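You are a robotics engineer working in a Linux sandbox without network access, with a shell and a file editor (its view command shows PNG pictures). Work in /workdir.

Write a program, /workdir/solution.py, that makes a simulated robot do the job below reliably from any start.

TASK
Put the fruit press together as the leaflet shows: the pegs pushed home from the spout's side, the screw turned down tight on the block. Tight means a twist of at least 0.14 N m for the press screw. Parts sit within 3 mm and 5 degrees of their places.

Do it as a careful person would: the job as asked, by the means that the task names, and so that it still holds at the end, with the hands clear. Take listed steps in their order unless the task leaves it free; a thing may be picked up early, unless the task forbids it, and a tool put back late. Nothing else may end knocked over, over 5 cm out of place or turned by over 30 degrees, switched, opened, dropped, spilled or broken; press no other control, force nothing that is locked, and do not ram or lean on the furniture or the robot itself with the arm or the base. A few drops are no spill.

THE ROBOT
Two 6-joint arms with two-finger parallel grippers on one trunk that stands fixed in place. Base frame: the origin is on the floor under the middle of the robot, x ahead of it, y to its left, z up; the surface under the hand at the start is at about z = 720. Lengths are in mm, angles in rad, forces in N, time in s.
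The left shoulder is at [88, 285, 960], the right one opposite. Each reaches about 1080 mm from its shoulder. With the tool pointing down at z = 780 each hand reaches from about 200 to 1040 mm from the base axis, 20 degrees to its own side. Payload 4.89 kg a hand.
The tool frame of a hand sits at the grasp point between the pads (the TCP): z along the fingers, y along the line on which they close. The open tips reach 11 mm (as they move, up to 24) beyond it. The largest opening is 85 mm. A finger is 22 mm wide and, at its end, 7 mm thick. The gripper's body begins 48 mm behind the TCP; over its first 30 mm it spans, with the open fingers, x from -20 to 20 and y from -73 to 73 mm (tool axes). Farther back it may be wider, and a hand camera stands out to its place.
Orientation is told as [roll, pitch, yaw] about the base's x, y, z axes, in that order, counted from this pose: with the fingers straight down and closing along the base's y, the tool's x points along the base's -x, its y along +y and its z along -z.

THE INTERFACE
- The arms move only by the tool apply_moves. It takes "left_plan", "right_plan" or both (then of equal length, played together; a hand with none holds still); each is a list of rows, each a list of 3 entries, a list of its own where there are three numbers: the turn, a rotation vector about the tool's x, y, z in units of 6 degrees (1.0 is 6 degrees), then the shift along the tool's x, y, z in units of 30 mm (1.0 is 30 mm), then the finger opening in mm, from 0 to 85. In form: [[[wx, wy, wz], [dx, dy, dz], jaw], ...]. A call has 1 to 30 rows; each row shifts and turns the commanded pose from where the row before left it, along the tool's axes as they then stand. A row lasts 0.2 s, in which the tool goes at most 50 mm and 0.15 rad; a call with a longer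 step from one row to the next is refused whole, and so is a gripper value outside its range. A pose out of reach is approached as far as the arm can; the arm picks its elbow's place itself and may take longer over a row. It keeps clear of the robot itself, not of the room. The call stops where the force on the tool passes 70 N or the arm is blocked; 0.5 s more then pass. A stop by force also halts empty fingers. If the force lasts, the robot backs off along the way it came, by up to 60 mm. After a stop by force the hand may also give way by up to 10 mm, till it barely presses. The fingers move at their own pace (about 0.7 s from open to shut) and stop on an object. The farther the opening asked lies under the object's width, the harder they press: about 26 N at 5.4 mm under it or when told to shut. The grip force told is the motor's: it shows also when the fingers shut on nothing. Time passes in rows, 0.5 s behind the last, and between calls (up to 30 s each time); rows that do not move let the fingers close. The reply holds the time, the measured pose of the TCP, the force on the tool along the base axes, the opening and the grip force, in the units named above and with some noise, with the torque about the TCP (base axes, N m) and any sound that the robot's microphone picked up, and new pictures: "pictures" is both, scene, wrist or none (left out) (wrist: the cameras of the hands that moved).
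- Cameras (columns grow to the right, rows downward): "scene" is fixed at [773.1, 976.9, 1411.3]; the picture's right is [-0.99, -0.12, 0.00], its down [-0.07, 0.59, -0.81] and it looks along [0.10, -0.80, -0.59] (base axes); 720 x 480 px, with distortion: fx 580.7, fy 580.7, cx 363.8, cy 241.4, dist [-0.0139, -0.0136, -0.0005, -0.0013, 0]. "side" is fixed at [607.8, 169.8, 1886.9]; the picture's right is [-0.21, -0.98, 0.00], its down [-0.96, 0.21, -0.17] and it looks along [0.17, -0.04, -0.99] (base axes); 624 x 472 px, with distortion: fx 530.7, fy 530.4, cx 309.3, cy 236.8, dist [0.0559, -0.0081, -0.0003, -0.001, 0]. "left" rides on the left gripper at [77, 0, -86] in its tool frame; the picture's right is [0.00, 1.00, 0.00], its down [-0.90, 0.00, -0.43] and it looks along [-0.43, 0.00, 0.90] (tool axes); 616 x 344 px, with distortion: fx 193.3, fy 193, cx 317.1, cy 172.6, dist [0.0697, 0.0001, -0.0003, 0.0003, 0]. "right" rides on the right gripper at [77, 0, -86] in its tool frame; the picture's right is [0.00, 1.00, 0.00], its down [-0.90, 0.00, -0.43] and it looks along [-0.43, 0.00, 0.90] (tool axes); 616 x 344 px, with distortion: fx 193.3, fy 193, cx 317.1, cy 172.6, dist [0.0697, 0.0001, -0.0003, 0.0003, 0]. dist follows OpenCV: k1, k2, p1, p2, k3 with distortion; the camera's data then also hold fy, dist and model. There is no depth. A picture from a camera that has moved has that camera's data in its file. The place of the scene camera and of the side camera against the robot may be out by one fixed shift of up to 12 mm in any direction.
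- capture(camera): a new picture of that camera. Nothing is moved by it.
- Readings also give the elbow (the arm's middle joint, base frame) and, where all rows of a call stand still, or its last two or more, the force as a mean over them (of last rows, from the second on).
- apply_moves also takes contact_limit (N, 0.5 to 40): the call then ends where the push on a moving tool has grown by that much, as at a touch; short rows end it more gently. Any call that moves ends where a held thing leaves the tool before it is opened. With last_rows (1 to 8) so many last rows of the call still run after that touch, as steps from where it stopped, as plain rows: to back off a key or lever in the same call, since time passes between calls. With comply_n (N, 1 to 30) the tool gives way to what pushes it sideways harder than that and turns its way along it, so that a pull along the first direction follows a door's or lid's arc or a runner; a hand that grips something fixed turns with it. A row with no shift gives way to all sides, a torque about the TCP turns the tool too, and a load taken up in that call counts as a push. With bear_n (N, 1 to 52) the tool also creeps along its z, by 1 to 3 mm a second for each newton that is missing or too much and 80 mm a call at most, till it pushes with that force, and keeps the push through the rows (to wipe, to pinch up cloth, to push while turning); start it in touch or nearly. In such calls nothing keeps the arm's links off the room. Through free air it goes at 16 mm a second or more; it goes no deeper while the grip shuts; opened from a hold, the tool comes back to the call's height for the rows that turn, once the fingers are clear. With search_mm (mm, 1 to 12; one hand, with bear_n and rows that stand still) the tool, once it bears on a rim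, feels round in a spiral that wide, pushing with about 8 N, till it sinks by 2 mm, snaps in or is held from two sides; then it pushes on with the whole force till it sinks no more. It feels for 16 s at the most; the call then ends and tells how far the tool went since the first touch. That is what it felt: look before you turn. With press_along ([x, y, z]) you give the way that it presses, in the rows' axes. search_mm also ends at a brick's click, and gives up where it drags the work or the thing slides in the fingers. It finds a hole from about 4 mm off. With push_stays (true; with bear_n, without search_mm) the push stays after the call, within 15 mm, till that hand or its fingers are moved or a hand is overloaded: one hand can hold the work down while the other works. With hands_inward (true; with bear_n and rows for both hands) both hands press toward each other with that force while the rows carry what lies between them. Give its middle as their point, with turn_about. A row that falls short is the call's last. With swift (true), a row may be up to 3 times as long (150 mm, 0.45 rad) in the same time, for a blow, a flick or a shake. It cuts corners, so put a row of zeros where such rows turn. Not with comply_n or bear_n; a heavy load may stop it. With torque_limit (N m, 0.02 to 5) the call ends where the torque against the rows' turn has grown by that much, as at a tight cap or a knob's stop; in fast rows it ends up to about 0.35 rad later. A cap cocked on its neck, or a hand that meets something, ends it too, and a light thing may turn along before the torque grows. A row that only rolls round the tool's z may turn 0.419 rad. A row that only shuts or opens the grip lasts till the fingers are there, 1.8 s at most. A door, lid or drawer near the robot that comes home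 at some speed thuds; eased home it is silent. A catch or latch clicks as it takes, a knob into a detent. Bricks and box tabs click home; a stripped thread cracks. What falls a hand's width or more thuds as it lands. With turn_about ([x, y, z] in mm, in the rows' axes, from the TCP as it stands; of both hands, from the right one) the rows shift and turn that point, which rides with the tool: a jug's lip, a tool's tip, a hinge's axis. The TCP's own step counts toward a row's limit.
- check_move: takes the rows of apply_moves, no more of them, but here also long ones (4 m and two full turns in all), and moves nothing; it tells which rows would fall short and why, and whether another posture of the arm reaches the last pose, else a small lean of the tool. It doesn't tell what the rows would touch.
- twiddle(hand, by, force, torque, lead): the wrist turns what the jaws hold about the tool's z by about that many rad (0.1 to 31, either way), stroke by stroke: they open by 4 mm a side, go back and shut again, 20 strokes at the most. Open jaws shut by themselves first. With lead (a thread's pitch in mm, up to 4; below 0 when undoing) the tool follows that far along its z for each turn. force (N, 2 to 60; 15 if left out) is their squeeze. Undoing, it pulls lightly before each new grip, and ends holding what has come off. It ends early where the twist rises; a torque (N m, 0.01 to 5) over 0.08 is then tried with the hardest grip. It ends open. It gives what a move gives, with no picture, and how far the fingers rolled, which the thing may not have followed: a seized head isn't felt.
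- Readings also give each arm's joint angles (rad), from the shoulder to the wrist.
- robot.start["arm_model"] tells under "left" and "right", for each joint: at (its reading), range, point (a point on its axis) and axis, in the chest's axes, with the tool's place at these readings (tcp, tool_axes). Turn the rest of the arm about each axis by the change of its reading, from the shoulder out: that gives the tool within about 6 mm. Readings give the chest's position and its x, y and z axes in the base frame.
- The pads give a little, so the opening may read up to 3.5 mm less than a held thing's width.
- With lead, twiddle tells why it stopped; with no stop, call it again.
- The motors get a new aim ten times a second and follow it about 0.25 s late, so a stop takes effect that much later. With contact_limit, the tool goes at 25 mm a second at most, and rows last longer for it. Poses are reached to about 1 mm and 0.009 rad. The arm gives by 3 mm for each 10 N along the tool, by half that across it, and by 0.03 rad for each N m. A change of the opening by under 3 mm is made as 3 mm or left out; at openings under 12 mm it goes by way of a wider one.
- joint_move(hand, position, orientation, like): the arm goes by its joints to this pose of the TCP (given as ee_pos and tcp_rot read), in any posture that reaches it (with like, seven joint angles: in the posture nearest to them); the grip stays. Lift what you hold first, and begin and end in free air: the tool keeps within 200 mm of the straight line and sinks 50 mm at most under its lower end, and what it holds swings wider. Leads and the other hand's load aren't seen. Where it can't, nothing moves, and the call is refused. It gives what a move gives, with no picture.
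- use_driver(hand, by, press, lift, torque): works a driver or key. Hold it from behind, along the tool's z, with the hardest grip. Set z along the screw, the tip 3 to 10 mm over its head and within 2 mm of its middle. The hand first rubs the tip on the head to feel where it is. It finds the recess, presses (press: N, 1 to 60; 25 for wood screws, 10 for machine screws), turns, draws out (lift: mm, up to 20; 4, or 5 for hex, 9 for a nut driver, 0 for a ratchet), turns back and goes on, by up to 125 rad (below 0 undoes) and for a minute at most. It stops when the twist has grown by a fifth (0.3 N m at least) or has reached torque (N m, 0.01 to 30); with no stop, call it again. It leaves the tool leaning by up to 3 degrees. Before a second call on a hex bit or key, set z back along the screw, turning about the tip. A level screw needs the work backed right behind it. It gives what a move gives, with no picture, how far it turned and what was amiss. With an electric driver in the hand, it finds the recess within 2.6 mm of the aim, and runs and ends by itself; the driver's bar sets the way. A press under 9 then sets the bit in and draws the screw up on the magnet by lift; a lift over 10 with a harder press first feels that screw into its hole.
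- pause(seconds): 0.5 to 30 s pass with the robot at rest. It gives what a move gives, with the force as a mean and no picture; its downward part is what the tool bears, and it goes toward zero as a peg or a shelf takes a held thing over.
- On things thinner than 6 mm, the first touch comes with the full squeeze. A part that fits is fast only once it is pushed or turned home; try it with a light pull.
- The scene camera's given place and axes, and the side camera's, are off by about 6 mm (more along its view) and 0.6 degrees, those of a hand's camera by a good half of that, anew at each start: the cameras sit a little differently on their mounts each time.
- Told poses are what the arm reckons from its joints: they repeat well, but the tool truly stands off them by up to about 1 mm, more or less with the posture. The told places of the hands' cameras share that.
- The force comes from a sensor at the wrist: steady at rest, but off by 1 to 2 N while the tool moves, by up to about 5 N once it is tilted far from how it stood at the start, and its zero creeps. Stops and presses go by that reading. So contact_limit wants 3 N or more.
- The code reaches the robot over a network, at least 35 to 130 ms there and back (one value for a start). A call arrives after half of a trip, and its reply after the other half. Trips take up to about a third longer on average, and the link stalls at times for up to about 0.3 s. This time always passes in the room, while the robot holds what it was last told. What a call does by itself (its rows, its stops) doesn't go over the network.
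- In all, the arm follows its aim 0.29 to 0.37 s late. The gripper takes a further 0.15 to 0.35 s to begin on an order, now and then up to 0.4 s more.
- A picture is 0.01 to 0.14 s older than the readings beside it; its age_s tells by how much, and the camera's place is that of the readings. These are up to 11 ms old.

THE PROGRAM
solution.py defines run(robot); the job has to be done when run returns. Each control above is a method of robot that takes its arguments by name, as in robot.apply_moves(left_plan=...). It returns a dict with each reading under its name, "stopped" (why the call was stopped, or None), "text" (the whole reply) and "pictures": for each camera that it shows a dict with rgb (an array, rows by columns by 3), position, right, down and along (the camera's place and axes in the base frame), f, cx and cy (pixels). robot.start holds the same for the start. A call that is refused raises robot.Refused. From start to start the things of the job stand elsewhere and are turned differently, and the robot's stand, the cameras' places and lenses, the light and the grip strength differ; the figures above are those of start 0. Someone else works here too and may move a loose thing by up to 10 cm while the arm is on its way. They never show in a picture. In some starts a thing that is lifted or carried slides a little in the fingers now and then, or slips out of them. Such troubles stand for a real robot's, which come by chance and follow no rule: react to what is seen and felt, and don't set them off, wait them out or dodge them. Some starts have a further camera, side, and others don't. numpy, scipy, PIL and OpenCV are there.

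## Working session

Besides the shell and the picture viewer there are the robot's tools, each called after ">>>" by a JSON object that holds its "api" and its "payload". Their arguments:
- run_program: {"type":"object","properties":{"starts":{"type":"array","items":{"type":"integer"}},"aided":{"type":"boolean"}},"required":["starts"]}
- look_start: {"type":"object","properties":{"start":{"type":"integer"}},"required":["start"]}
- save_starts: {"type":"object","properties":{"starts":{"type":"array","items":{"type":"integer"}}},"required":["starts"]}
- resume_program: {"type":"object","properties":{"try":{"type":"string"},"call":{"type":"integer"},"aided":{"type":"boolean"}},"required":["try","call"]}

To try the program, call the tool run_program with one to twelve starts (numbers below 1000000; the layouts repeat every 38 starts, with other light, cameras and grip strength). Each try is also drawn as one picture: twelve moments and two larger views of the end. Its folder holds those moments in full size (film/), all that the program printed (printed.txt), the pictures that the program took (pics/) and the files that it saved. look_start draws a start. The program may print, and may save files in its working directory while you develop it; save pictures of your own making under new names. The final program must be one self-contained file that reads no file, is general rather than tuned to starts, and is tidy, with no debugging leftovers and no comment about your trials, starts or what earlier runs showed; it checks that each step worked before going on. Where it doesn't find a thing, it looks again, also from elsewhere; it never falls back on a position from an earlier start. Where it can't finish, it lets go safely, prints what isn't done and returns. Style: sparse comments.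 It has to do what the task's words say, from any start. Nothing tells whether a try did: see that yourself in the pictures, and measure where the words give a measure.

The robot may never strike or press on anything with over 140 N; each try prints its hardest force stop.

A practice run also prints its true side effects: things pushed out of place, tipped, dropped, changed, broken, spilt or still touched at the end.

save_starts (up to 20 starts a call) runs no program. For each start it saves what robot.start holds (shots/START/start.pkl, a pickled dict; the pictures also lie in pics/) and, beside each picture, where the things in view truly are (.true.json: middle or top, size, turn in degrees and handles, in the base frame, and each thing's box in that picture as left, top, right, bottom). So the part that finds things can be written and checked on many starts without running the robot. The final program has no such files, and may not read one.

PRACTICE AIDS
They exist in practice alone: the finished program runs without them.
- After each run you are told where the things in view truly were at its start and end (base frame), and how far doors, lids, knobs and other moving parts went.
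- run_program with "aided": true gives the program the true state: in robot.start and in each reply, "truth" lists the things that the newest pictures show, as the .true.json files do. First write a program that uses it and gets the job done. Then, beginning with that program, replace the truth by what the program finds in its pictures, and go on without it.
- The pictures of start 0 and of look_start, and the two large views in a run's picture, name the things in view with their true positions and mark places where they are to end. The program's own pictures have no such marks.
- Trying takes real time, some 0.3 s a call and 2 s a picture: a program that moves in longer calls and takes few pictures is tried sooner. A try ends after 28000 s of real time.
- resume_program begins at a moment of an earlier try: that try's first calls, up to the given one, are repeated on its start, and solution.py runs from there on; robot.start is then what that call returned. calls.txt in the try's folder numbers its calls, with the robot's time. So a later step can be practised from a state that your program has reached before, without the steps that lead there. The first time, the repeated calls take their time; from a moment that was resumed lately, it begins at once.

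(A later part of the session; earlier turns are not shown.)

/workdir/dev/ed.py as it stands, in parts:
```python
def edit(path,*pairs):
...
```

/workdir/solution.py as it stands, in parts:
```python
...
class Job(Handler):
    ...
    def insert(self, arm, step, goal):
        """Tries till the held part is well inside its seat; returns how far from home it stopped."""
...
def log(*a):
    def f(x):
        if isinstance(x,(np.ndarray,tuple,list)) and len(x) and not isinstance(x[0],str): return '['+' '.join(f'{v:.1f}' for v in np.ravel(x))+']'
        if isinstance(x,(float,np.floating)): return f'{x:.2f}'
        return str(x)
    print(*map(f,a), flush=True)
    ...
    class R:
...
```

```bash
cd /workdir; python3 dev/brief.py 035 | cut -c1-900
```

```text
035_start115 site [750.0 -60.0 720.3] 60.00 peg peg peg pegR* pegR* pegL* baseL slid#27[-1.1 3.8 5.5;-0.2] slid#28[-3.1 7.0 8.2;-3.8]*[down 9.51] postL 
   !!221s #33 the press is not where it was!!* conf#49:base,1.18,q0.06 det:base,0.77  baseL slid#51[-3.2 4.8 6.5;-1.0] slid#52[-0.2 6.9 7.5;-0.2]*[down 14.08] postL postL pegR pegR basketR blockR beamL pegR pegL misfit#101[-0.0 -2.0 0.0]g0.53q0.54 screwR DONE 1052s torque 0.250 spare 1.95
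035_start118 site [795.0 80.0 720.5] 90.00 baseL slid#15[-2.0 -4.1 6.6;-1.0] slid#16[-4.3 -7.3 10.5;-4.5]*[down 9.12] postL postL pegL <50> slid#35[0.9 0.1 1.6;3.5] pegR basketR slid#45[-0.8 -0.0 7.0;-0.1] blockR slid#49[0.6 -0.0 0.7;-3.7] beamL pegL pegL screwR DONE 825s torque 0.250 spare 2.02
035_start121 site [780.0 20.0 720.3] 60.00 peg pegR* baseL conf#18:base,1.90,q0.08 
   !!118s #18 the base is not where it was!! conf#32:base,1.83,q0.05 det:base,0.83  baseR* postL postL {slip h152} 
   !!273s #43 the post slipped out of the left hand!! det:post,0.98  postL* postL pegL pegL basketR blockR beamL {slip h72} 
   !!597s #87 the beam slipped out of the left hand!! det:beam,0.92  beamL pegL pegR screwR DONE 1061s torque 0.240 spare 2.01
035_start124 site [765.0 40.0 719.4] 60.00 peg peg peg pegR* pegL* pegL* baseL conf#26:base,1.33,q0.04 
   !!176s #26 the base is not where it was!! conf#40:base,1.89,q0.05 det:base,0.84  baseR* postL postL pegL pegR basketR blockR beamL <5> pegL pegL slid#95[2.2 -0.1 3.2;5.7] screwR DONE 1025s torque 0.240 spare 2.12
035_start127 site [750.0 -100.0 720.5] 105.00 peg peg pegL* pegL* baseR* postL* postR postL* postL pegL pegR basketR blockR <3> beamL(-4)* beamL pegL pegL screwR DONE 1008s torque 0.250 spare 2.03
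035_start130 site [735.0 -80.0 720.8] 60.00 screw peg peg pegL* screwR {slip h82} 
   !!125s #18 the screw slipped out of the right hand!! det:screw,0.70 TR#36:screw [746.1 -144.6 737.7] [-9.9 0.0 1.7] 0.75  screwR* pegL* baseR* postL postL pegR pegR basketR blockR <3> beamL conf#82:beam,1.42,q0.14 
   !!629s #82 the beam is not where it was!! conf#96:beam,3.72,q0.19 det:beam,0.94  beamL pegL pegL screwR DONE 1098s torque 0.240 spare 2.01
035_start133 site [810.0 80.0 719.8] 105.00 post post postL* postL* baseR slid#23[4.3 -4.1 5.2;0.6]* postL postL pegL pegR basketR blockR slid#54[-0.6 -0.1 2.2;3.8] beamL pegL pegR screwR DONE 911s torque 0.250 spare 2.06
035_start136 site [765.0 20.0 720.2] 60.00 peg pegR* baseR* postL postL pegL pegL basketR blockR beamL conf#52:beam,0.56,q0.05 
   !!441s #52 the beam is not where it was!! conf#66:beam,1.49,q0.05 det:beam,0.87  beamL pegL pegR <12> misfit#81[-0.1 13.9 0.0]g0.40q0.78 screwR DONE 930s torque 0.250 spare 2.01
035_start139 site [825.0 160.0 720.6] 90.00 post postL* baseL conf#18:base,1.50,q0.04 
   !!130s #18 the base is not where it was!! conf#32:base,0.55,q0.10 det:base,0.88  baseL* postL postL pegL pegR basketR blockR beamL pegL misfit#76[0.0 -2.3 0.0]g0.55q0.56 pegL screwL DONE 973s torque 0.240 spare 2.03
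035_start142 site [780.0 80.0 720.0] 90.00 baseL slid#15[0.5 2.2 3.5;0.6]* postL conf#18:post,3.57,q0.13 
   !!122s #18 the post is not where it was!! conf#32:post,7.04,q0.09 det:post,0.92  postL postL <37> pegL pegR basketR blockR beamL pegL pegL screwR DONE 878s torque 0.240 spare 2.04
035_start145 site [735.0 180.0 720.1] 90.00 post post peg pegL* postL* postL* baseR slid#27[2.0 -3.6 4.8;0.1]* postL <37> postL pegL <52> pegR <52> slid#53[0.8 0.1 1.4;3.4] basketR {slip h157} 
   !!444s #57 the basket slipped out of the right hand!! det:basket,0.90  basketR blockR beamL slid#90[-0.7 0.4 6.7;-0.2] pegL pegR screwR {slip h108} 
   !!802s #104 the screw slipped out of the right hand!! det:screw,0.77 TR#122:screw [785.8 -363.6 736.9] [-9.8 0.0 1.8] 0.83  screwR {slip h79} 
   !!896s #123 the screw slipped out of the right hand!! det:screw,0.73 TR#141:screw [785.3 -366.7 736.8] [-9.8 -0.1 1.7] 0.82  screwR DONE 1204s torque 0.240 spare 2.09
035_start148 site [810.0 60.0 720.2] 60.00 baseL slid#15[0.3 3.7 4.7;0.6] slid#16[0.1 4.4 5.4;0.1]* postL slid#20[4.8 0.1 3.8;-2.0] postL pegL pegR basketR blockR {slip h92} 
   !!366s #43 the block slipped out of the right hand!! det:block,0.95  blockR beamL {slip h98} 
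   !!501s #64 the beam slipped out of the left hand!! det:beam,0.91  beamL conf#79:beam,1.51,q0.13 
   !!572s #79 the beam is not where it was!! conf#93:beam,3.11,q0.13 det:beam,0.91  beamL pegL pegL screwR DONE 1013s torque 0.250 spare 2.04
```

```bash
cd /workdir; grep -E '^   turn|knob' runs/035_start139/printed.txt | cut -c1-110 | tail -32; awk '/take base/{f=1} /take peg/{if(f)exit} f' runs/035_start115/printed.txt | cut -c1-150 | grep -v '^  confirm [a-z]* 0\.' | head -30
```

```text
   turn 234 4.68 289.99 0.040 [-0.3 -1.9 5.1] 
   turn 238 4.59 289.89 0.040 [-0.4 -1.3 3.0] 
   turn 242 4.51 289.79 0.020 [-0.8 -0.5 4.7] 
  knob 49.90 [-0.8 -0.4 0.6] [0.0 -0.0 171.1]
   turn 4 4.41 289.59 0.030 [-1.0 -0.4 4.9] 
   turn 8 4.33 289.49 0.030 [-0.5 -1.3 3.8] 
   turn 12 4.24 289.39 0.040 [-0.4 0.0 4.5] 
   turn 16 4.15 289.29 0.040 [0.4 -0.3 2.9] 
   turn 20 4.06 289.19 0.040 [-0.3 -0.4 4.7] 
   turn 24 3.97 289.09 0.030 [-0.2 -1.7 4.4] 
   turn 28 3.88 288.99 0.040 [-1.0 -0.6 4.8] 
   turn 32 3.79 288.89 0.040 [-0.2 -0.2 4.4] 
   turn 36 3.71 288.79 0.030 [0.0 -0.4 4.4] 
   turn 40 3.61 288.69 0.050 [0.1 -0.9 4.6] 
   turn 44 3.53 288.69 0.030 [-0.5 -1.0 3.3] 
   turn 48 3.44 288.59 0.020 [-1.0 -0.6 4.9] 
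   turn 52 3.35 288.49 0.030 [0.2 -0.5 3.4] 
   turn 56 3.26 288.39 0.030 [-0.9 -0.9 4.7] 
   turn 60 3.17 288.29 0.040 [-0.4 -0.2 4.2] 
   turn 64 3.08 288.19 0.040 [-0.4 -1.7 2.9] 
   turn 68 3.00 288.09 0.030 [0.0 -1.4 4.9] 
   turn 72 2.90 287.99 0.040 [-0.2 -1.4 2.5] 
   turn 76 2.82 287.89 0.040 [-0.3 -0.5 3.7] 
   turn 80 2.73 287.89 0.040 [-0.7 0.1 5.1] 
   turn 84 2.64 287.79 0.040 [0.0 -0.4 2.9] 
   turn 88 2.55 287.79 0.040 [0.3 -1.0 5.2] 
   turn 92 2.46 287.69 0.070 [0.2 -0.8 3.1] 
   turn 96 2.37 287.59 0.100 [0.0 -0.9 3.1] 
   turn 100 2.29 287.49 0.140 [-0.7 -0.8 4.1] 
   turn 104 2.19 287.39 0.180 [-0.5 -1.5 3.1] 
   turn 108 2.11 287.39 0.220 [-1.0 -0.6 5.6] 
   turn 112 2.03 287.39 0.240 [-0.8 -0.8 3.6] 
take base left 47.45 [-20.1 65.8 35.6 90.0 90.0 69.5]
  #26@174  confirm base 0.43 0.00 0.89 50.03
  closed 3.90 [-0.5 -0.5 0.4] [0.0 -0.4 0.2]
  lifted 5.30 [-0.3 -0.1 -6.8] [0.2 0.2 0.0]
  #27@181  in hand base [-1.1 3.8 5.5] [-5.3 -0.2 -0.3] 0.62 [-1.1 3.8 5.5]
  #28@185  in hand base [-3.1 7.0 8.2] [-8.7 -3.8 -1.4] 0.63 [-3.1 7.0 8.2]
   stop: stopped in row 12 (left hand): the force on the tool changed by as much as was asked; the commanded pose now l
   stop: stopped in row 5 (left hand): the force on the tool changed by as much as was asked; the commanded pose now li
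  down 9.51 [0.6 1.1 -5.0]
  #29@197  confirm base 0.51 0.01 0.87 53.21
take post left 43.72 [-3.6 59.3 56.1 105.0 91.0 -3.8]
  #30@200  confirm post 0.69 0.00 0.93 34.92
  closed 26.00 [0.9 -1.4 1.5] [0.5 -0.2 -0.2]
  lifted 26.00 [0.1 -0.7 -0.8] [0.1 -0.0 -0.0]
  #31@207  in hand post [-0.1 0.4 0.0] [0.1 0.1 0.1] 0.10 [-0.2 0.3 1.2]
  #32@220  in hand post [-0.2 0.2 0.0] [0.0 -0.0 0.1] 0.12 [-0.2 0.1 0.5]
  press [0.9 -2.4 0.0] 0.01 0.11 8.00
  #33@221  in hand post [-0.1 0.2 0.0] [0.0 0.0 0.1] 0.18 [-0.2 0.1 0.5]
  press [0.6 -2.2 -0.0] 2.40 0.13 13.78
Setback: the press is not where it was
  #34@235  in hand post [-0.1 0.4 -0.0] [0.1 0.2 0.1] 0.00 [-0.2 0.3 0.7]
   stop: stopped in row 12 (left hand): the force on the tool changed by as much as was asked; the commanded pose now l
  down 6.01 [-0.1 -1.0 1.1]
  #35@244  confirm post 0.45 0.00 0.97 32.43
  #36@248  #37@251  #38@255  #39@258  #40@262  #41@266  #42@270  #43@277  #44@281  #45@284  #46@288  #47@291  #48@295  #49@300  confirm base 1.18 0.00
detect base 0.77
site [750.0 -60.0 720.3] 60.00
take base left 47.96 [-24.0 64.2 38.7 90.0 90.0 9.5]
  #50@316  confirm base 0.08 0.00 0.91 55.51
  closed 3.90 [-1.5 -2.6 0.3] [-0.4 -0.2 0.8]
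```

View /workdir/runs/035_start115/film.png

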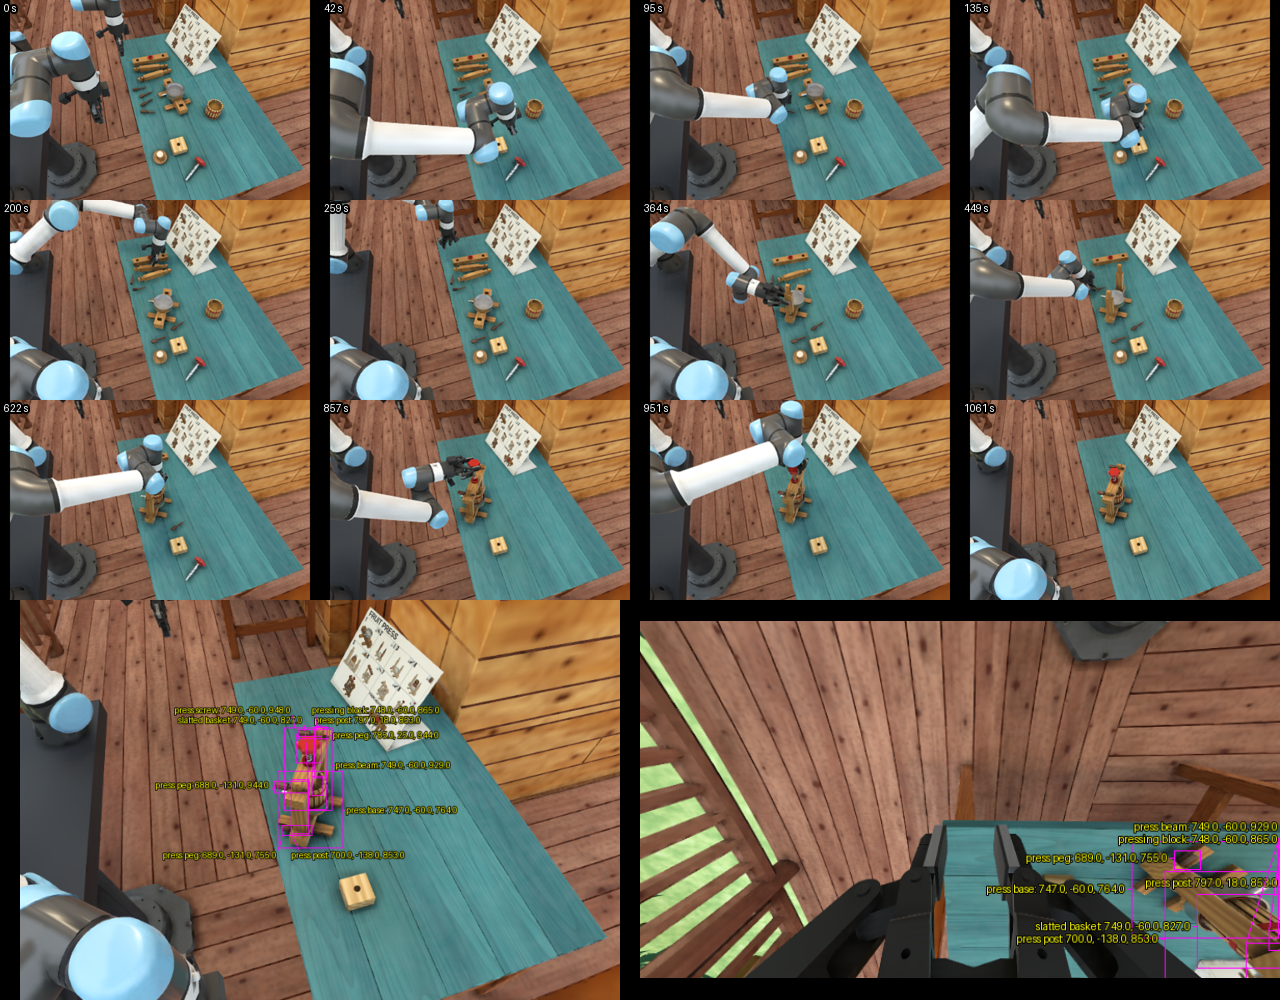

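```bash
cd /workdir && cat dev/final.py && python3 dev/final.py && wc solution.py && grep -n "open(\|pickle\|imwrite\|imread\|np.save\|np.load\|import " solution.py
```

```text
import ast,glob,sys
src=''.join(open(f).read() for f in sorted(glob.glob('/workdir/src/[a-z]_*.py')))
drop=set()
for n in ast.walk(ast.parse(src)):
    if isinstance(n,ast.Expr) and isinstance(n.value,ast.Call) and getattr(n.value.func,'id','')=='log':
        drop|=set(range(n.lineno,n.end_lineno+1))
out=''.join(l for i,l in enumerate(src.splitlines(True),1) if i not in drop)
out+='\n\ndef run(robot):\n    Job(robot).work()\n'
tree=ast.parse(out); assert 'log(' not in out.replace('np.log(','')
for f in ast.walk(tree):
    if isinstance(f,ast.FunctionDef):
        st={n.id for n in ast.walk(f) if isinstance(n,ast.Name) and isinstance(n.ctx,ast.Store)}|{a.arg for a in f.args.args}
        ld={n.id for n in ast.walk(f) if isinstance(n,ast.Name) and isinstance(n.ctx,ast.Load)}
        if st-ld-{'_','self'}: print('unused in',f.name,st-ld-{'_','self'})
names={n.id for n in ast.walk(tree) if isinstance(n,ast.Name) and isinstance(n.ctx,ast.Load)}|{n.attr for n in ast.walk(tree) if isinstance(n,ast.Attribute) and isinstance(n.ctx,ast.Load)}
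defs={n.name for n in ast.walk(tree) if isinstance(n,(ast.FunctionDef,ast.ClassDef))}|{n.id for n in ast.walk(tree) if isinstance(n,ast.Name) and isinstance(n.ctx,ast.Store)}|{n.attr for n in ast.walk(tree) if isinstance(n,ast.Attribute) and isinstance(n.ctx,ast.Store)}
print('never read:',defs-names-{'_','run','__init__'})
print('long lines:',sum(len(l)>125 for l in out.split('\n')),'lines',out.count('\n'))
open('/workdir/solution.py','w').write(out)Traceback (most recent call last):
  File "/workdir/dev/final.py", line 9, in <module>
    tree=ast.parse(out); assert 'log(' not in out.replace('np.log(','')
    return compile(source, filename, mode, flags,
                   _feature_version=feature_version, optimize=optimize)
  File "<unknown>", line 912
    return [frame(p[k] - R[k] @ shape.middle, R[k]) for k in chosen[:count]]
    ^^^^^^
IndentationError: expected an indented block after 'for' statement on line 911
```

```bash
cd /workdir && wc src/* && grep -n -B2 -A2 "\blog(" src/*.py | grep -v "np.log" | head -300
```

```text
  200   952  6790 src/a_geom.py
  160  1124  7626 src/b_shapes.py
  102   656  4973 src/c_arm.py
  487  3273 26444 src/d_vision.py
  212  1279 10314 src/e_motion.py
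  126   710  6238 src/f_look.py
  153  1061  7816 src/g_plan.py
  147   811  7368 src/h_hands.py
  396  2338 19269 src/i_job.py
 1983 12204 96838 total
src/d_vision.py-116-        """How much each pixel looks like the blue-green table top."""
src/d_vision.py-117-        r, g, b = np.moveaxis(self.image + 4, 2, 0)
src/d_vision.py-119-
src/d_vision.py-120-
--
src/d_vision.py-387-                    break
src/d_vision.py-388-            part.pose = best[1]
src/d_vision.py:389:            log("detect", part.kind, round(best[0], 2))
src/d_vision.py-390-
src/d_vision.py-391-    # ------------------------------------------------------------ parts that have fallen
--
src/d_vision.py-449-                chosen.append(k)
src/d_vision.py-450-        for k in chosen[:3]:
src/d_vision.py:451:            log("    hunch", part.kind, p[k], R[k] @ shape.axis * 10, rating[k])
src/d_vision.py-452-        return [frame(p[k] - R[k] @ shape.middle, R[k]) for k in chosen[:count]]
src/d_vision.py-453-
--
src/d_vision.py-471-        part.pose = best[1]
src/d_vision.py-472-        score, part.pose = max(best, fitted(self.rested(part), False), key=by_score)
src/d_vision.py:473:        log("  trace", part.kind, part.middle(), part.pose[2, :3] * 10, score)
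src/d_vision.py-474-        if score < least or lookup(self.fixture_gap, part.middle()) < 40:
src/d_vision.py-475-            part.pose = None
--
src/d_vision.py-484-                    pulp = (outline[4] == 1) & (outline[0][:, 2] > PULP_TOP - 1)
src/d_vision.py-485-                    votes[number] += np.sign(self.measure(view, basket, outline, 2)[1][pulp] - 4).sum()
src/d_vision.py:486:        log("  ends", *votes)
src/d_vision.py-487-        basket.pose = poses[np.argmax(votes)]
--
src/e_motion.py-35-                arm.aim = arm.pose if stopped else chunk[-1]
src/e_motion.py-36-            if stopped:
src/e_motion.py:37:                log("   stop:", stopped[:110])
src/e_motion.py-38-                if "left the tool" in stopped:
src/e_motion.py-39-                    self.rest(1.0)
--
src/e_motion.py-44-        part = arm.held
src/e_motion.py-45-        if part and arm.width < max(arm.held_width - 11, 1.5):
src/e_motion.py:46:            log("  slip at", arm.pose[:3, 3], arm.held_from[:3, 3])
src/e_motion.py-47-            arm.held = None
src/e_motion.py-48-            part.hand_over(None, None)
--
src/f_look.py-48-            for view in views:
src/f_look.py-49-                view.mask()
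src/f_look.py:50:            log("  survey", *[arm.correction for arm in self.arms], world.z, len(world.known()))
src/f_look.py-51-            change = np.abs([arm.correction for arm in self.arms] - before).max()
src/f_look.py-52-            self.calibrated = not rough and len(world.known()) > 6 and change < 1
--
src/f_look.py-61-        self.world.fit(views, {part: self.world.freedom(part)})
src/f_look.py-62-        confirmed = self.world.quality(views, part)[0] >= least
src/f_look.py:63:        log("  confirm", part.kind, *gap(before, part.pose), *self.world.quality(views, part))
src/f_look.py-64-        if not confirmed:
src/f_look.py-65-            part.pose = before
--
src/h_hands.py-22-            raise Trouble(f"the fingers met something above the {part.kind}")
src/h_hands.py-23-        self.set_jaw(arm, 0)
src/h_hands.py:24:        log("  closed", arm.width, arm.force, inv(goal)[:3] @ arm.pose[:, 3])
src/h_hands.py-25-        if not max(grip.width - 8, 1.5) < arm.width < grip.width + 6:
src/h_hands.py-26-            self.set_jaw(arm, grip.opening)
--
src/h_hands.py-40-            for pull in (turn(Z * side) @ (length, 0, 1.5) for length in (20, 40, 65) for side in ROUND):
src/h_hands.py-41-                if room([*np.linspace(0, pull, 8), *np.linspace(pull, pull + Z * LIFT, 12)]) > least:
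src/h_hands.py:42:                    log("  draw out", pull)
src/h_hands.py-43-                    return self.move(arm, shifted(arm.pose, pull), 5)
src/h_hands.py-44-
src/h_hands.py-45-    def take(self, part, plan, lift=LIFT):
src/h_hands.py-46-        arm, grip = plan.arm, plan.grip
src/h_hands.py:47:        log("take", part.kind, arm.name, plan.score, np.degrees(arm.solve(part.pose @ grip.tool)[0]))
src/h_hands.py-48-        self.park(self.other(arm))
src/h_hands.py-49-        self.failed.append((arm, part.pose @ grip.tool))
--
src/h_hands.py-60-            self.draw_out(arm)
src/h_hands.py-61-        self.move(arm, shifted(arm.pose, Z * lift), 12)
src/h_hands.py:62:        log("  lifted", arm.width, arm.force, arm.torque)
src/h_hands.py-63-        self.look_at_load(arm)
src/h_hands.py-64-
--
src/h_hands.py-76-            part.pose = slid
src/h_hands.py-77-            arm.held_grip = part.local
src/h_hands.py:78:        log("  in hand", part.kind, (part.middle() - part.middle(fast)) @ arm.pose[:3, :3],
src/h_hands.py-79-            np.degrees(rotvec(part.pose[:3, :3] @ fast[:3, :3].T) @ arm.pose[:3, :3]), gain,
src/h_hands.py-80-            (part.middle(slid) - part.middle(fast)) @ arm.pose[:3, :3])
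--
src/h_hands.py-96-            if left < 9:
src/h_hands.py-97-                break
src/h_hands.py:98:        log("  down", left, arm.force)
src/h_hands.py-99-        self.let_go(arm)
src/h_hands.py-100-        halfway = part.kind in HALFWAY and pose[2, 2] < 0.5
--
src/h_hands.py-110-            plan = usable(pose) and self.plan(part, spot)
src/h_hands.py-111-            if plan:
src/h_hands.py:112:                log("aside", part.kind, part.middle(), part.middle(pose))
src/h_hands.py-113-                self.take(part, plan)
src/h_hands.py-114-                self.put_down(plan.arm, spot.goals[plan.goal])
--
src/i_job.py-130-        stays = self.placed and (self.reach_at(self.base.pose) > 0 or self.fitted(STEPS[4]))
src/i_job.py-131-        site = self.base.pose if stays else self.choose_site()
src/i_job.py:132:        log("site", site[:3, 3], np.degrees(heading(site[:, 0])), *[p.kind for p in self.in_the_way(site)])
src/i_job.py-133-        self.ceiling = headroom(site, GRID)
src/i_job.py-134-        moves = site is not self.base.pose
--
src/i_job.py-154-            self.world.fit([view], {self.base: STANDING})
src/i_job.py-155-            score, weight = self.world.quality([view], self.base)
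src/i_job.py:156:            log("  press", (inv(before) @ self.base.pose)[:3, 3], np.degrees(gap(before, self.base.pose)[1]), score, weight)
src/i_job.py-157-            if score < 0.35:
src/i_job.py-158-                self.base.pose = before
--
src/i_job.py-196-                break
src/i_job.py-197-        left = (arm.pose - home)[:3, 3] @ way
src/i_job.py:198:        log("  push", out, left, force, aside)
src/i_job.py-199-        return left
src/i_job.py-200-
--
src/i_job.py-231-            if step.kind != "peg" and self.world.quality([view], part)[0] < 0.4:
src/i_job.py-232-                part.pose = place
src/i_job.py:233:        log("  misfit", part.kind, (pose - place)[:3, 3] @ self.base.pose[:3, :3], gain, *self.world.quality([view], part))
src/i_job.py-234-        return gap(place, part.pose)[0], self.world.quality([view], part)[0]
src/i_job.py-235-
--
src/i_job.py-288-
src/i_job.py-289-        self.travel(arm, over(35), 72)
src/i_job.py:290:        log("  over", np.degrees(arm.solve(arm.pose)[0]))
src/i_job.py-291-        self.sight_press(self.see(arm))
src/i_job.py-292-        try:
--
src/i_job.py-299-                zero = arm.torque[2]
src/i_job.py-300-                self.set_jaw(arm, 0)
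src/i_job.py:301:                log("  knob", arm.width, arm.force, screw.local[:3, 3])
src/i_job.py-302-                if arm.width < 40:
src/i_job.py-303-                    raise Trouble("the knob was not caught")
--
src/i_job.py-326-            screw.pose = screw.pose @ frame(Z * -PITCH * roll / (2 * np.pi), turn(-Z * roll))
src/i_job.py-327-            turned += rows * angle
src/i_job.py:328:            log("   turn", turned, spare, arm.pose[2, 3] - self.world.z, f"{arm.torque[2] - zero:.3f}", arm.force, (stopped or "")[:60])
src/i_job.py-329-            if gentle and (arm.torque[2] - zero > TIGHT or stopped and "torque" in stopped):
src/i_job.py-330-                if not -10 < spare < 9:
```

```bash
cd /workdir && cat dev/ed.py && python3 - <<'E'
import sys; sys.path.insert(0,'dev')
from ed import edit
edit('src/d_vision.py',('''        for k in chosen[:3]:
            log("    hunch", part.kind, p[k], R[k] @ shape.axis * 10, rating[k])
''',''))
E
python3 dev/final.py && wc solution.py && grep -n "open(\|pickle\|imwrite\|imread\|np.save\|np.load\|import " solution.py; sed -n 1,460p solution.py
```

```text
def edit(path,*pairs):
    path='/workdir/'+path; s=open(path).read()
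    for a,b in pairs:
        if isinstance(a,tuple):
            i=s.index(a[0]); j=s.index(a[1],i) if a[1] else len(s); s=s[:i]+b+s[j:]
        else:
            assert s.count(a)>=1,(path,a); s=s.replace(a,b)
    open(path,'w').write(s)
unused in edges {'eye'}
unused in edges {'eye'}
never read: set()
long lines: 3 lines 1962
 1962 12031 94973 solution.py
2:import collections
3:import contextlib
4:import functools
5:import itertools
6:import operator
8:import cv2
9:import numpy as np
10:from scipy import ndimage
11:from scipy.spatial.distance import cdist
12:from scipy.spatial.transform import Rotation
"""Assembles the fruit press: posts, lower pegs, basket, block, beam, upper pegs, screw."""
import collections
import contextlib
import functools
import itertools
import operator

import cv2
import numpy as np
from scipy import ndimage
from scipy.spatial.distance import cdist
from scipy.spatial.transform import Rotation

X, Y, Z = np.eye(3)
DOWN = np.diag([-1.0, 1.0, -1.0])
HANDS = ("left", "right")
rad = np.radians
norm = np.linalg.norm
ROUND = rad(np.arange(0, 360, 15))


def unit(v):
    v = np.asarray(v, float)
    return v / np.maximum(norm(v, axis=-1, keepdims=True), 1e-12)


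def turn(vector):
    return cv2.Rodrigues(np.asarray(vector, float))[0]


def rotvec(R):
    return Rotation.from_matrix(R).as_rotvec()


def frame(p=(0, 0, 0), R=None):
    T = np.eye(4)
    T[:3, 3] = p
    if R is not None:
        T[:3, :3] = R
    return T


def spin(axis, angle):
    return frame(R=turn(axis * angle))


def flat(x, y, z, yaw):
    return frame((x, y, z), turn(Z * yaw))


def inv(T):
    return frame(-T[:3, :3].T @ T[:3, 3], T[:3, :3].T)


def apply(T, points):
    return np.asarray(points, float) @ T[:3, :3].T + T[:3, 3]


def shifted(T, d):
    return frame(d) @ T


def heading(v):
    return np.arctan2(v[1], v[0])


def wrap(angle):
    return (angle + np.pi) % (2 * np.pi) - np.pi


def angle_between(a, b):
    return np.arccos(np.clip(unit(a) @ unit(b), -1, 1))


def gap(A, B):
    """Distance and angle between two poses."""
    return norm(A[:3, 3] - B[:3, 3]), norm(rotvec(A[:3, :3].T @ B[:3, :3]))


def blend(A, B, s):
    w = rotvec(A[:3, :3].T @ B[:3, :3])
    return frame(A[:3, 3] * (1 - s) + B[:3, 3] * s, A[:3, :3] @ turn(w * s))


# ---------------------------------------------------------------- solids

TABLE, WOOD, RED, METAL, BROWN, HOLE, OTHER = range(7)


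def line_points(a, b, step):
    a, b = np.asarray(a, float), np.asarray(b, float)
    n = max(1, int(round(norm(b - a) / step)))
    s = (np.arange(n)[:, None] + 0.5) / n
    return a + s * (b - a), np.tile(unit(b - a), (n, 1))


def slab(o, d, lo, hi):
    d = np.where(np.abs(d) < 1e-9, 1e-9, d)
    a, b = (lo - o) / d, (hi - o) / d
    return np.minimum(a, b), np.maximum(a, b)


class Box:
    def __init__(self, x, y, z, stuff=WOOD, traced=True):
        self.lo, self.hi = np.sort(np.array([x, y, z], float), axis=1).T
        self.stuff, self.traced = stuff, traced

    def hit(self, o, d):
        near, far = slab(o, d, self.lo, self.hi)
        t = near.max(1)
        return np.where((t < far.min(1)) & (t > 0), t, np.inf), near.argmax(1)

    def distance(self, P):
        q = np.maximum(self.lo - P, P - self.hi)
        return norm(np.maximum(q, 0), axis=-1) + np.minimum(q.max(-1), 0)

    def edges(self, eye, step):
        for k in range(3):
            i, j = (k + 1) % 3, (k + 2) % 3
            if self.hi[k] - self.lo[k] < 2 and self.stuff == HOLE:
                continue
            for u, v in itertools.product((self.lo[i], self.hi[i]), (self.lo[j], self.hi[j])):
                a, b = self.lo.copy(), self.hi.copy()
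                a[i] = b[i] = u
                a[j] = b[j] = v
                yield line_points(a, b, step)


class Rod:
    """A cylinder or tube along one axis of its part."""

    def __init__(self, axis, span, r, stuff=WOOD, at=(0, 0, 0), bore=0.0, traced=True):
        self.k, self.across = axis, [(axis + 1) % 3, (axis + 2) % 3]
        self.span, self.r, self.bore = sorted(span), r, bore
        self.at, self.stuff, self.traced = np.array(at, float), stuff, traced

    def hit(self, o, d):
        o2, d2 = (o - self.at)[self.across], d[:, self.across]
        a, b = np.maximum((d2 * d2).sum(1), 1e-12), d2 @ o2

        def within(r):
            disc = b * b - a * (o2 @ o2 - r * r)
            root = np.sqrt(np.maximum(disc, 0))
            return np.where(disc > 0, (-b - root) / a, np.inf), (root - b) / a

        near, far = slab(o[self.k], d[:, self.k], *self.span)
        enter, leave = within(self.r)
        t, face = np.maximum(near, enter), (enter > near).astype(int)
        if self.bore:
            enter, out = within(self.bore)
            hollow = (t > enter) & (t < out)
            t, face = np.where(hollow, out, t), np.where(hollow, 2, face)
        return np.where((t < np.minimum(far, leave)) & (t > 0), t, np.inf), face

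    def distance(self, P):
        r = norm((P - self.at)[..., self.across], axis=-1)
        a = np.maximum(r - self.r, self.bore - r) if self.bore else r - self.r
        b = np.maximum(self.span[0] - P[..., self.k], P[..., self.k] - self.span[1])
        return np.hypot(np.maximum(a, 0), np.maximum(b, 0)) + np.minimum(np.maximum(a, b), 0)

    def edges(self, eye, step):
        axis, (u, v) = np.eye(3)[self.k], np.eye(3)[self.across]
        for r in filter(None, (self.r, self.bore)):
            n = max(12, int(2 * np.pi * round(r) / step))
            a = np.arange(n)[:, None] * 2 * np.pi / n
            for s in self.span:
                yield self.at + axis * s + r * (np.cos(a) * u + np.sin(a) * v), np.cos(a) * v - np.sin(a) * u
        if eye is not None and self.stuff != HOLE:
            e = (eye - self.at)[self.across]
            if norm(e) > self.r:
                for side in (-1, 1):
                    a = heading(e) + side * np.arccos(self.r / norm(e))
                    p = self.at + self.r * (np.cos(a) * u + np.sin(a) * v)
                    yield line_points(p + axis * self.span[0], p + axis * self.span[1], step)


class Prism(Rod):
    """A rod with flat sides, which may taper; radii go to the middles of the sides at its two ends."""

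    def __init__(self, axis, span, radii, sides, stuff):
        super().__init__(axis, span, max(radii) / np.cos(np.pi / sides), stuff)
        along, (u, v) = np.eye(3)[axis], np.eye(3)[self.across]
        a = (np.arange(sides)[:, None] + 0.5) * 2 * np.pi / sides
        ring = (np.cos(a) * u + np.sin(a) * v) / np.cos(np.pi / sides)
        self.ends = low, high = [along * s + ring * r for s, r in zip(span, radii)]
        self.normals = np.vstack([np.cross(np.roll(low, -1, 0) - low, high - low), -along, along])
        self.offsets = (self.normals * np.vstack([low, low[0], high[0]])).sum(1)

    def hit(self, o, d):
        rate = d @ self.normals.T
        t = (self.offsets - self.normals @ o) / np.where(np.abs(rate) < 1e-9, 1e-9, rate)
        near = np.where(rate < 0, t, -np.inf)
        first = near.max(1)
        return np.where((first < np.where(rate < 0, np.inf, t).min(1)) & (first > 0), first, np.inf), near.argmax(1)

    def edges(self, eye, step):
        low, high = self.ends
        for starts, stops in ((low, high), (low, np.roll(low, 1, 0)), (high, np.roll(high, 1, 0))):
            for a, b in zip(starts, stops):
                yield line_points(a, b, step)


# ---------------------------------------------------------------- the parts

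POST_X, SIDE_Y, SILL_TOP, POST_FOOT = 92.0, 24.0, 55.0, 18.0
LOW_HOLE, HIGH_HOLE, SHOULDER = 17.0, 206.2, 172.0
PAN_FLOOR, PAN_TOP = 67.0, 89.0
PULP_TOP, BASKET_TOP, BLOCK_TOP, NUT_TOP = 54.0, 80.0, 45.7, 38.0
PEG_HEAD, PEG_SHAFT = 32.0, 50.7
SCREW_TIP, KNOB, PITCH = 19.5, 110.0, 8.0


def around(half, middle=0.0):
    return middle - half, middle + half


class Shape:
    """Solids in the part's frame; rests are the ways in which it can lie on the table."""

    def __init__(self, solids, rests, yaws, level=8.0):
        self.solids, self.rests, self.yaws, self.level = solids, rests, yaws, level
        self.body = [s for s in solids if s.stuff != HOLE]
        self.points = np.vstack([p for s in self.body for p, _ in s.edges(None, 11.0)])
        self.middle = (self.points.min(0) + self.points.max(0)) / 2
        self.radius = norm(self.points - self.middle, axis=1).max() + 3
        self.axis = np.eye(3)[np.ptp(self.points, axis=0).argmax()] if yaws else Z

    def distance(self, P):
        return np.min([s.distance(P) for s in self.body], axis=0)


def both_ends(make):
    return make(-POST_X) + make(POST_X)


def mortise(x, top):
    return Box(around(8.5, x), around(11.5), (top - 1, top + 0.05), HOLE)


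UPRIGHT = [np.eye(4)]
LYING = spin(Y, np.pi / 2) @ frame((0, 0, -115))
SHAPES = {
    "base": Shape(
        [Box(around(125), around(SIDE_Y), (15, SILL_TOP)),
         Box(around(14.8, -52), around(80), (0, 15)), Box(around(14.8, 52), around(80), (0, 15)),
         Rod(2, (SILL_TOP, 65), 52), Rod(2, (65, PAN_FLOOR), 50.8, METAL, traced=False),
         Rod(2, (65, PAN_TOP), 53.7, METAL, bore=50.8), Rod(1, (52, 83), 5.6, METAL, at=(0, 0, 71))]
        + both_ends(lambda x: [mortise(x, SILL_TOP),
                               Rod(1, around(SIDE_Y + 0.05), 4.5, HOLE, at=(x, 0, POST_FOOT + LOW_HOLE))]),
        UPRIGHT, 2 * np.pi),
    "beam": Shape(
        [Box(around(125), around(SIDE_Y), (0, 30)), Rod(2, (30, NUT_TOP), 18, RED),
         Rod(2, (NUT_TOP - 1, NUT_TOP + 0.05), 7.6, HOLE)] + both_ends(lambda x: [mortise(x, 30)]),
        UPRIGHT, np.pi),
    "post": Shape(
        [Box(around(13), around(17.5), (37, SHOULDER)),
         Box(around(8), around(11), (4, 37)), Box(around(8), around(11), (SHOULDER, 226)),
         Box(around(6.5), around(9.6), (0.2, 4)), Box(around(6.5), around(9.6), (226, 229.8)),
         Rod(1, around(11.05), 4.5, HOLE, at=(0, 0, LOW_HOLE)), Rod(1, around(11.05), 4.5, HOLE, at=(0, 0, HIGH_HOLE))],
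        [frame((0, 0, 17.5)) @ LYING @ spin(Z, np.pi / 2), frame((0, 0, 13)) @ LYING], 2 * np.pi, 14.0),
    "basket": Shape(
        [Rod(2, (0, BASKET_TOP), 42.2, bore=36.1), Rod(2, (0, PULP_TOP), 36.1),
         Rod(2, (10, 18.4), 43.1, RED, bore=41.7), Rod(2, (61, 69.5), 43.1, RED, bore=41.7)],
        UPRIGHT, 0),
    "stand": Shape([Box(around(35), around(35), (0, 40)), Rod(2, (39, 40.05), 8.3, HOLE)], UPRIGHT, np.pi / 2),
    "block": Shape(
        [Rod(2, (0, 11.6), 34.5), Rod(2, (11.6, 45), 17), Rod(2, (44.5, BLOCK_TOP), 15.1, METAL)], UPRIGHT, 0),
    "screw": Shape(
        [Prism(2, (0, 2), (3.5, 5), 8, METAL), Rod(2, (2, SCREW_TIP), 5.2, METAL), Rod(2, (SCREW_TIP, 94), 5.3, METAL),
         Rod(2, (94, 102.2), 11, RED), Prism(2, (102.2, 117.5), (24.3, 24.3), 6, RED)],
        [frame((0, 0, 16.6)) @ spin(Y, rad(80)) @ frame((0, 0, -59))], 2 * np.pi, 17.0),
    "peg": Shape(
        [Prism(0, (-PEG_HEAD, -29.2), (6.3, 8.5), 8, BROWN), Prism(0, (-29.2, -0.8), (8.5, 8.5), 8, BROWN),
         Rod(0, (-0.8, 44), 3.8, BROWN), Prism(0, (44, PEG_SHAFT), (3.7, 1.8), 8, BROWN)],
        [frame((-9.5, 0, 8.4))], 2 * np.pi),
}
# Which way may be up while a part that has fallen over is turned back: the beam on an end, round parts on their side.
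HALFWAY = {"beam": [X, -X], "basket": [turn(Z * a) @ X for a in ROUND],
           "block": [turn(Z * a) @ turn(Y * 0.48) @ X for a in ROUND]}
KIT = ["base", "beam", "post", "post", "basket", "stand", "block", "screw", "peg", "peg", "peg", "peg"]


class Part:
    """A part lies loose, or it has a carrier: the arm that holds it or, once fitted by a step, the base."""

    def __init__(self, kind):
        self.kind, self.shape = kind, SHAPES[kind]
        self.local = self.carrier = self.step = None

    @property
    def pose(self):
        if self.carrier is None:
            return self.local
        return None if self.carrier.pose is None else self.carrier.pose @ self.local

    @pose.setter
    def pose(self, T):
        self.local = T if self.carrier is None else inv(self.carrier.pose) @ T

    def hand_over(self, carrier, pose, step=None):
        self.carrier, self.step = carrier, step
        self.pose = pose

    def middle(self, pose=None):
        return apply(self.pose if pose is None else pose, self.shape.middle)

    def has_heading(self):
        return self.shape.yaws > 0 or self.pose[2, 2] < 0.97

    def pivot(self):
        """The frame in which small changes of the pose are told; in a hand its z points down between the pads."""
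        if self.step:
            return frame(self.middle(), self.carrier.pose[:3, :3])
        if self.carrier:
            tool = self.carrier.pose
            return tool @ frame((0, 0, 10), turn(Y * np.arctan2(-tool[2, 0], -tool[2, 2])))
        return frame(self.middle())

    def distance(self, P):
        """Distance of points from the part; only a lower bound for those far from it."""
        d = norm(P - self.middle(), axis=-1) - self.shape.radius
        near = d < 90
        if near.any():
            d[near] = self.shape.distance(apply(inv(self.pose), P[near]))
        return d


# ---------------------------------------------------------------- the gripper

def tip_reach(opening):
    """How far the finger tips stand out beyond the TCP."""
    return np.sqrt(57.5 ** 2 - (opening / 2 - 5.5) ** 2) - 33


def hand_hulls(opening):
    """Convex pieces of the gripper as its camera sees them."""
    t, h = tip_reach(opening), opening / 2
    finger = ([(11, h, t), (11, h + 7.5, t), (11, h, t - 38), (11, h + 9, t - 38)],
              [(14, h + 7, t - 24), (14, h + 16, t - 30), (14, h + 32, t - 57), (14, h + 1, t - 57), (14, h + 1, t - 38)],
              [(20, h, t - 48), (20, h + 14, t - 48), (20, 6, -84), (20, 20, -90)],
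              [(14, h + 32, t - 55), (14, h + 20, t - 55), (14, 66, -75), (14, 30, -90)])
    hulls = [[(k * x, s * y, z) for x, y, z in piece for k in (-1, 1)] for piece in finger for s in (-1, 1)]
    return hulls + [list(itertools.product((-22, 22), (-37, 37), (-54, -90)))]


@functools.lru_cache(None)
def hand_balls(opening):
    """The gripper, its camera and the last link as rows of x, y, z, radius; pads have radius 0."""
    t, h = tip_reach(opening), opening / 2
    finger = [(x, h + y, t - z, 0) for x in (-11, 0, 11) for y in (0, 7.5) for z in (0, 8, 17, 27)]
    knuckle = np.array([54 + opening / 10, -69 - opening * 0.3])
    for s in (0, 0.5, 1):
        y, z = np.array([h + 22, t - 57]) * (1 - s) + knuckle * s
        finger += [(x, y, z, 11) for x in (-5, 5)]
        y, z = np.array([h + 8, t - 53]) * (1 - s) + np.array([13, -84]) * s
        finger += [(x, y, z, 8) for x in (-12, 12)]
    finger += [(x, h + 10, t - 38, 8) for x in (-6, 6)] + [(0, 40, -88, 18), (0, 14, -92, 26)]
    balls = [(x, s * y, z, r) for x, y, z, r in finger for s in (-1, 1)]
    balls += [(0, 0, z, 39) for z in (-112, -135, -160, -185)] + [(0, 0, z, 43) for z in (-212, -240, -268)]
    return np.array(balls + [(80, 0, -97, 25), (66, 0, -118, 18), (48, 0, -132, 16)], float)


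# ---------------------------------------------------------------- the arms

class Trouble(Exception):
    """A step did not go as planned."""


class Arm:
    def __init__(self, robot, name):
        self.robot, self.name = robot, name
        self.side = 1 if name == "left" else -1
        start = robot.start
        model = start["arm_model"][name]
        point, across = np.array(model["point"], float), np.array(model["axis"][1], float)
        self.origin = point[0] + start["chest position"]
        self.offset = (point[5] - point[0]) @ across
        in_plane = point - np.outer(point @ across, across)
        self.upper, self.fore = norm(in_plane[3] - in_plane[1]), norm(in_plane[4] - in_plane[3])
        self.wrist = (point[6] - point[5]) @ unit(np.cross(np.array(model["tool_axes"][2]), across))
        self.length = (np.array(model["tcp"]) - point[5]) @ np.array(model["tool_axes"][2])
        self.mount = None
        self.correction = np.zeros(6)
        self.held = self.held_width = self.held_grip = self.held_from = None
        self.read(start)
        self.aim, self.jaw = self.pose, min(self.width, 85.0)

    def read(self, reply):
        angles = reply[self.name + "_tcp_rot"]
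        self.pose = frame(reply[self.name + "_ee_pos"], Rotation.from_euler("xyz", angles).as_matrix() @ DOWN)
        self.force = np.array(reply[self.name + "_force"], float)
        self.torque = np.array(reply[self.name + "_ft_torque"], float)
        self.width = reply[self.name + "_width"]

    def solve(self, T):
        """Angles (swing, shoulder, elbow, wrist lean, wrist bend, roll) and the reach to spare."""
        x, z = T[:3, 0], T[:3, 2]
        W = T[:3, 3] - self.length * z - self.origin
        swing = heading(W) - np.arcsin(self.offset / max(np.hypot(W[0], W[1]), 200))
        ahead, across = np.array([np.cos(swing), np.sin(swing), 0]), np.array([-np.sin(swing), np.cos(swing), 0])
        m = unit(np.cross(z, across))
        V = W - self.wrist * m
        d, u, f = np.hypot(V @ ahead, V[2]), self.upper, self.fore
        elbow = np.arccos(np.clip((d * d - u * u - f * f) / (2 * u * f), -1, 1))
        shoulder = np.arctan2(V @ ahead, V[2]) - np.arctan2(f * np.sin(elbow), u + f * np.cos(elbow))
        bend = np.arccos(np.clip(-self.side * z @ across, -1, 1))
        roll = np.arctan2(np.cross(m, x) @ z, -m @ x)
        return np.array([swing, shoulder, elbow, np.arctan2(m @ ahead, m[2]), bend, roll]), u + f - d

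    def chain(self, q):
        """Tool pose, elbow, end of the forearm and the two wrist centres for these angles."""
        ahead, across = np.array([np.cos(q[0]), np.sin(q[0]), 0]), np.array([-np.sin(q[0]), np.cos(q[0]), 0])
        elbow = self.origin + self.upper * (np.sin(q[1]) * ahead + np.cos(q[1]) * Z)
        end = elbow + self.fore * (np.sin(q[1] + q[2]) * ahead + np.cos(q[1] + q[2]) * Z)
        m = np.sin(q[3]) * ahead + np.cos(q[3]) * Z
        first = end + self.offset * across
        second = first + self.wrist * m
        z = np.sin(q[4]) * np.cross(across, m) - self.side * np.cos(q[4]) * across
        x = turn(-z * q[5]) @ -m
        return frame(second + self.length * z, np.array([x, np.cross(z, x), z]).T), elbow, end, first, second

    def slack(self, T):
        """Room to the nearest limit of reach or joints, in mm or degrees."""
        q, reach = self.solve(T)
        lean, bend, roll = np.degrees(q[3:])
        return min(reach, 150 - np.degrees(q[2]), 171 - abs(roll), bend - 14, 146 - bend, lean + 35, 150 - lean)

    def balls(self, T, opening):
        _, elbow, end, first, second = self.chain(self.solve(T)[0])
        hand = hand_balls(int(round(opening)))
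        links = [(*(a + (b - a) * s), r) for a, b, r, steps in (
            (first, second, 44, (-0.3, 0.1, 0.55)), (end, first, 46, (-0.1, 0.25, 0.6)),
            (end, elbow, 42, [-0.085]), (end, elbow, 46, np.arange(0.12, 0.8, 0.11)), (end, elbow, 66, (0.9, 1)))
            for s in steps]
        return np.vstack([np.c_[apply(T, hand[:, :3]), hand[:, 3]], links])

    def rows(self, poses, jaw):
        rows, last = [], self.aim
        for T in poses:
            step = inv(last) @ T
            rows.append([(rotvec(step[:3, :3]) / rad(6)).tolist(), (step[:3, 3] / 30).tolist(), float(jaw)])
            last = T
        return rows


def straight(A, B, step=40.0, twist=0.13):
    """Evenly spaced poses from A (left out) to B."""
    d, a = gap(A, B)
    n = int(np.ceil(max(d / step, a / twist, 1e-6)))
    return [blend(A, B, (i + 1) / n) for i in range(n)]


def thinned(start, poses, step, twist):
    """As few of the poses as keep every row within the step and the twist."""
    kept, last, waiting = [], start, None
    for T in poses:
        d, a = gap(last, T)
        if waiting is not None and (d > step or a > twist):
            kept += straight(last, waiting, step, twist)
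            last = waiting
```

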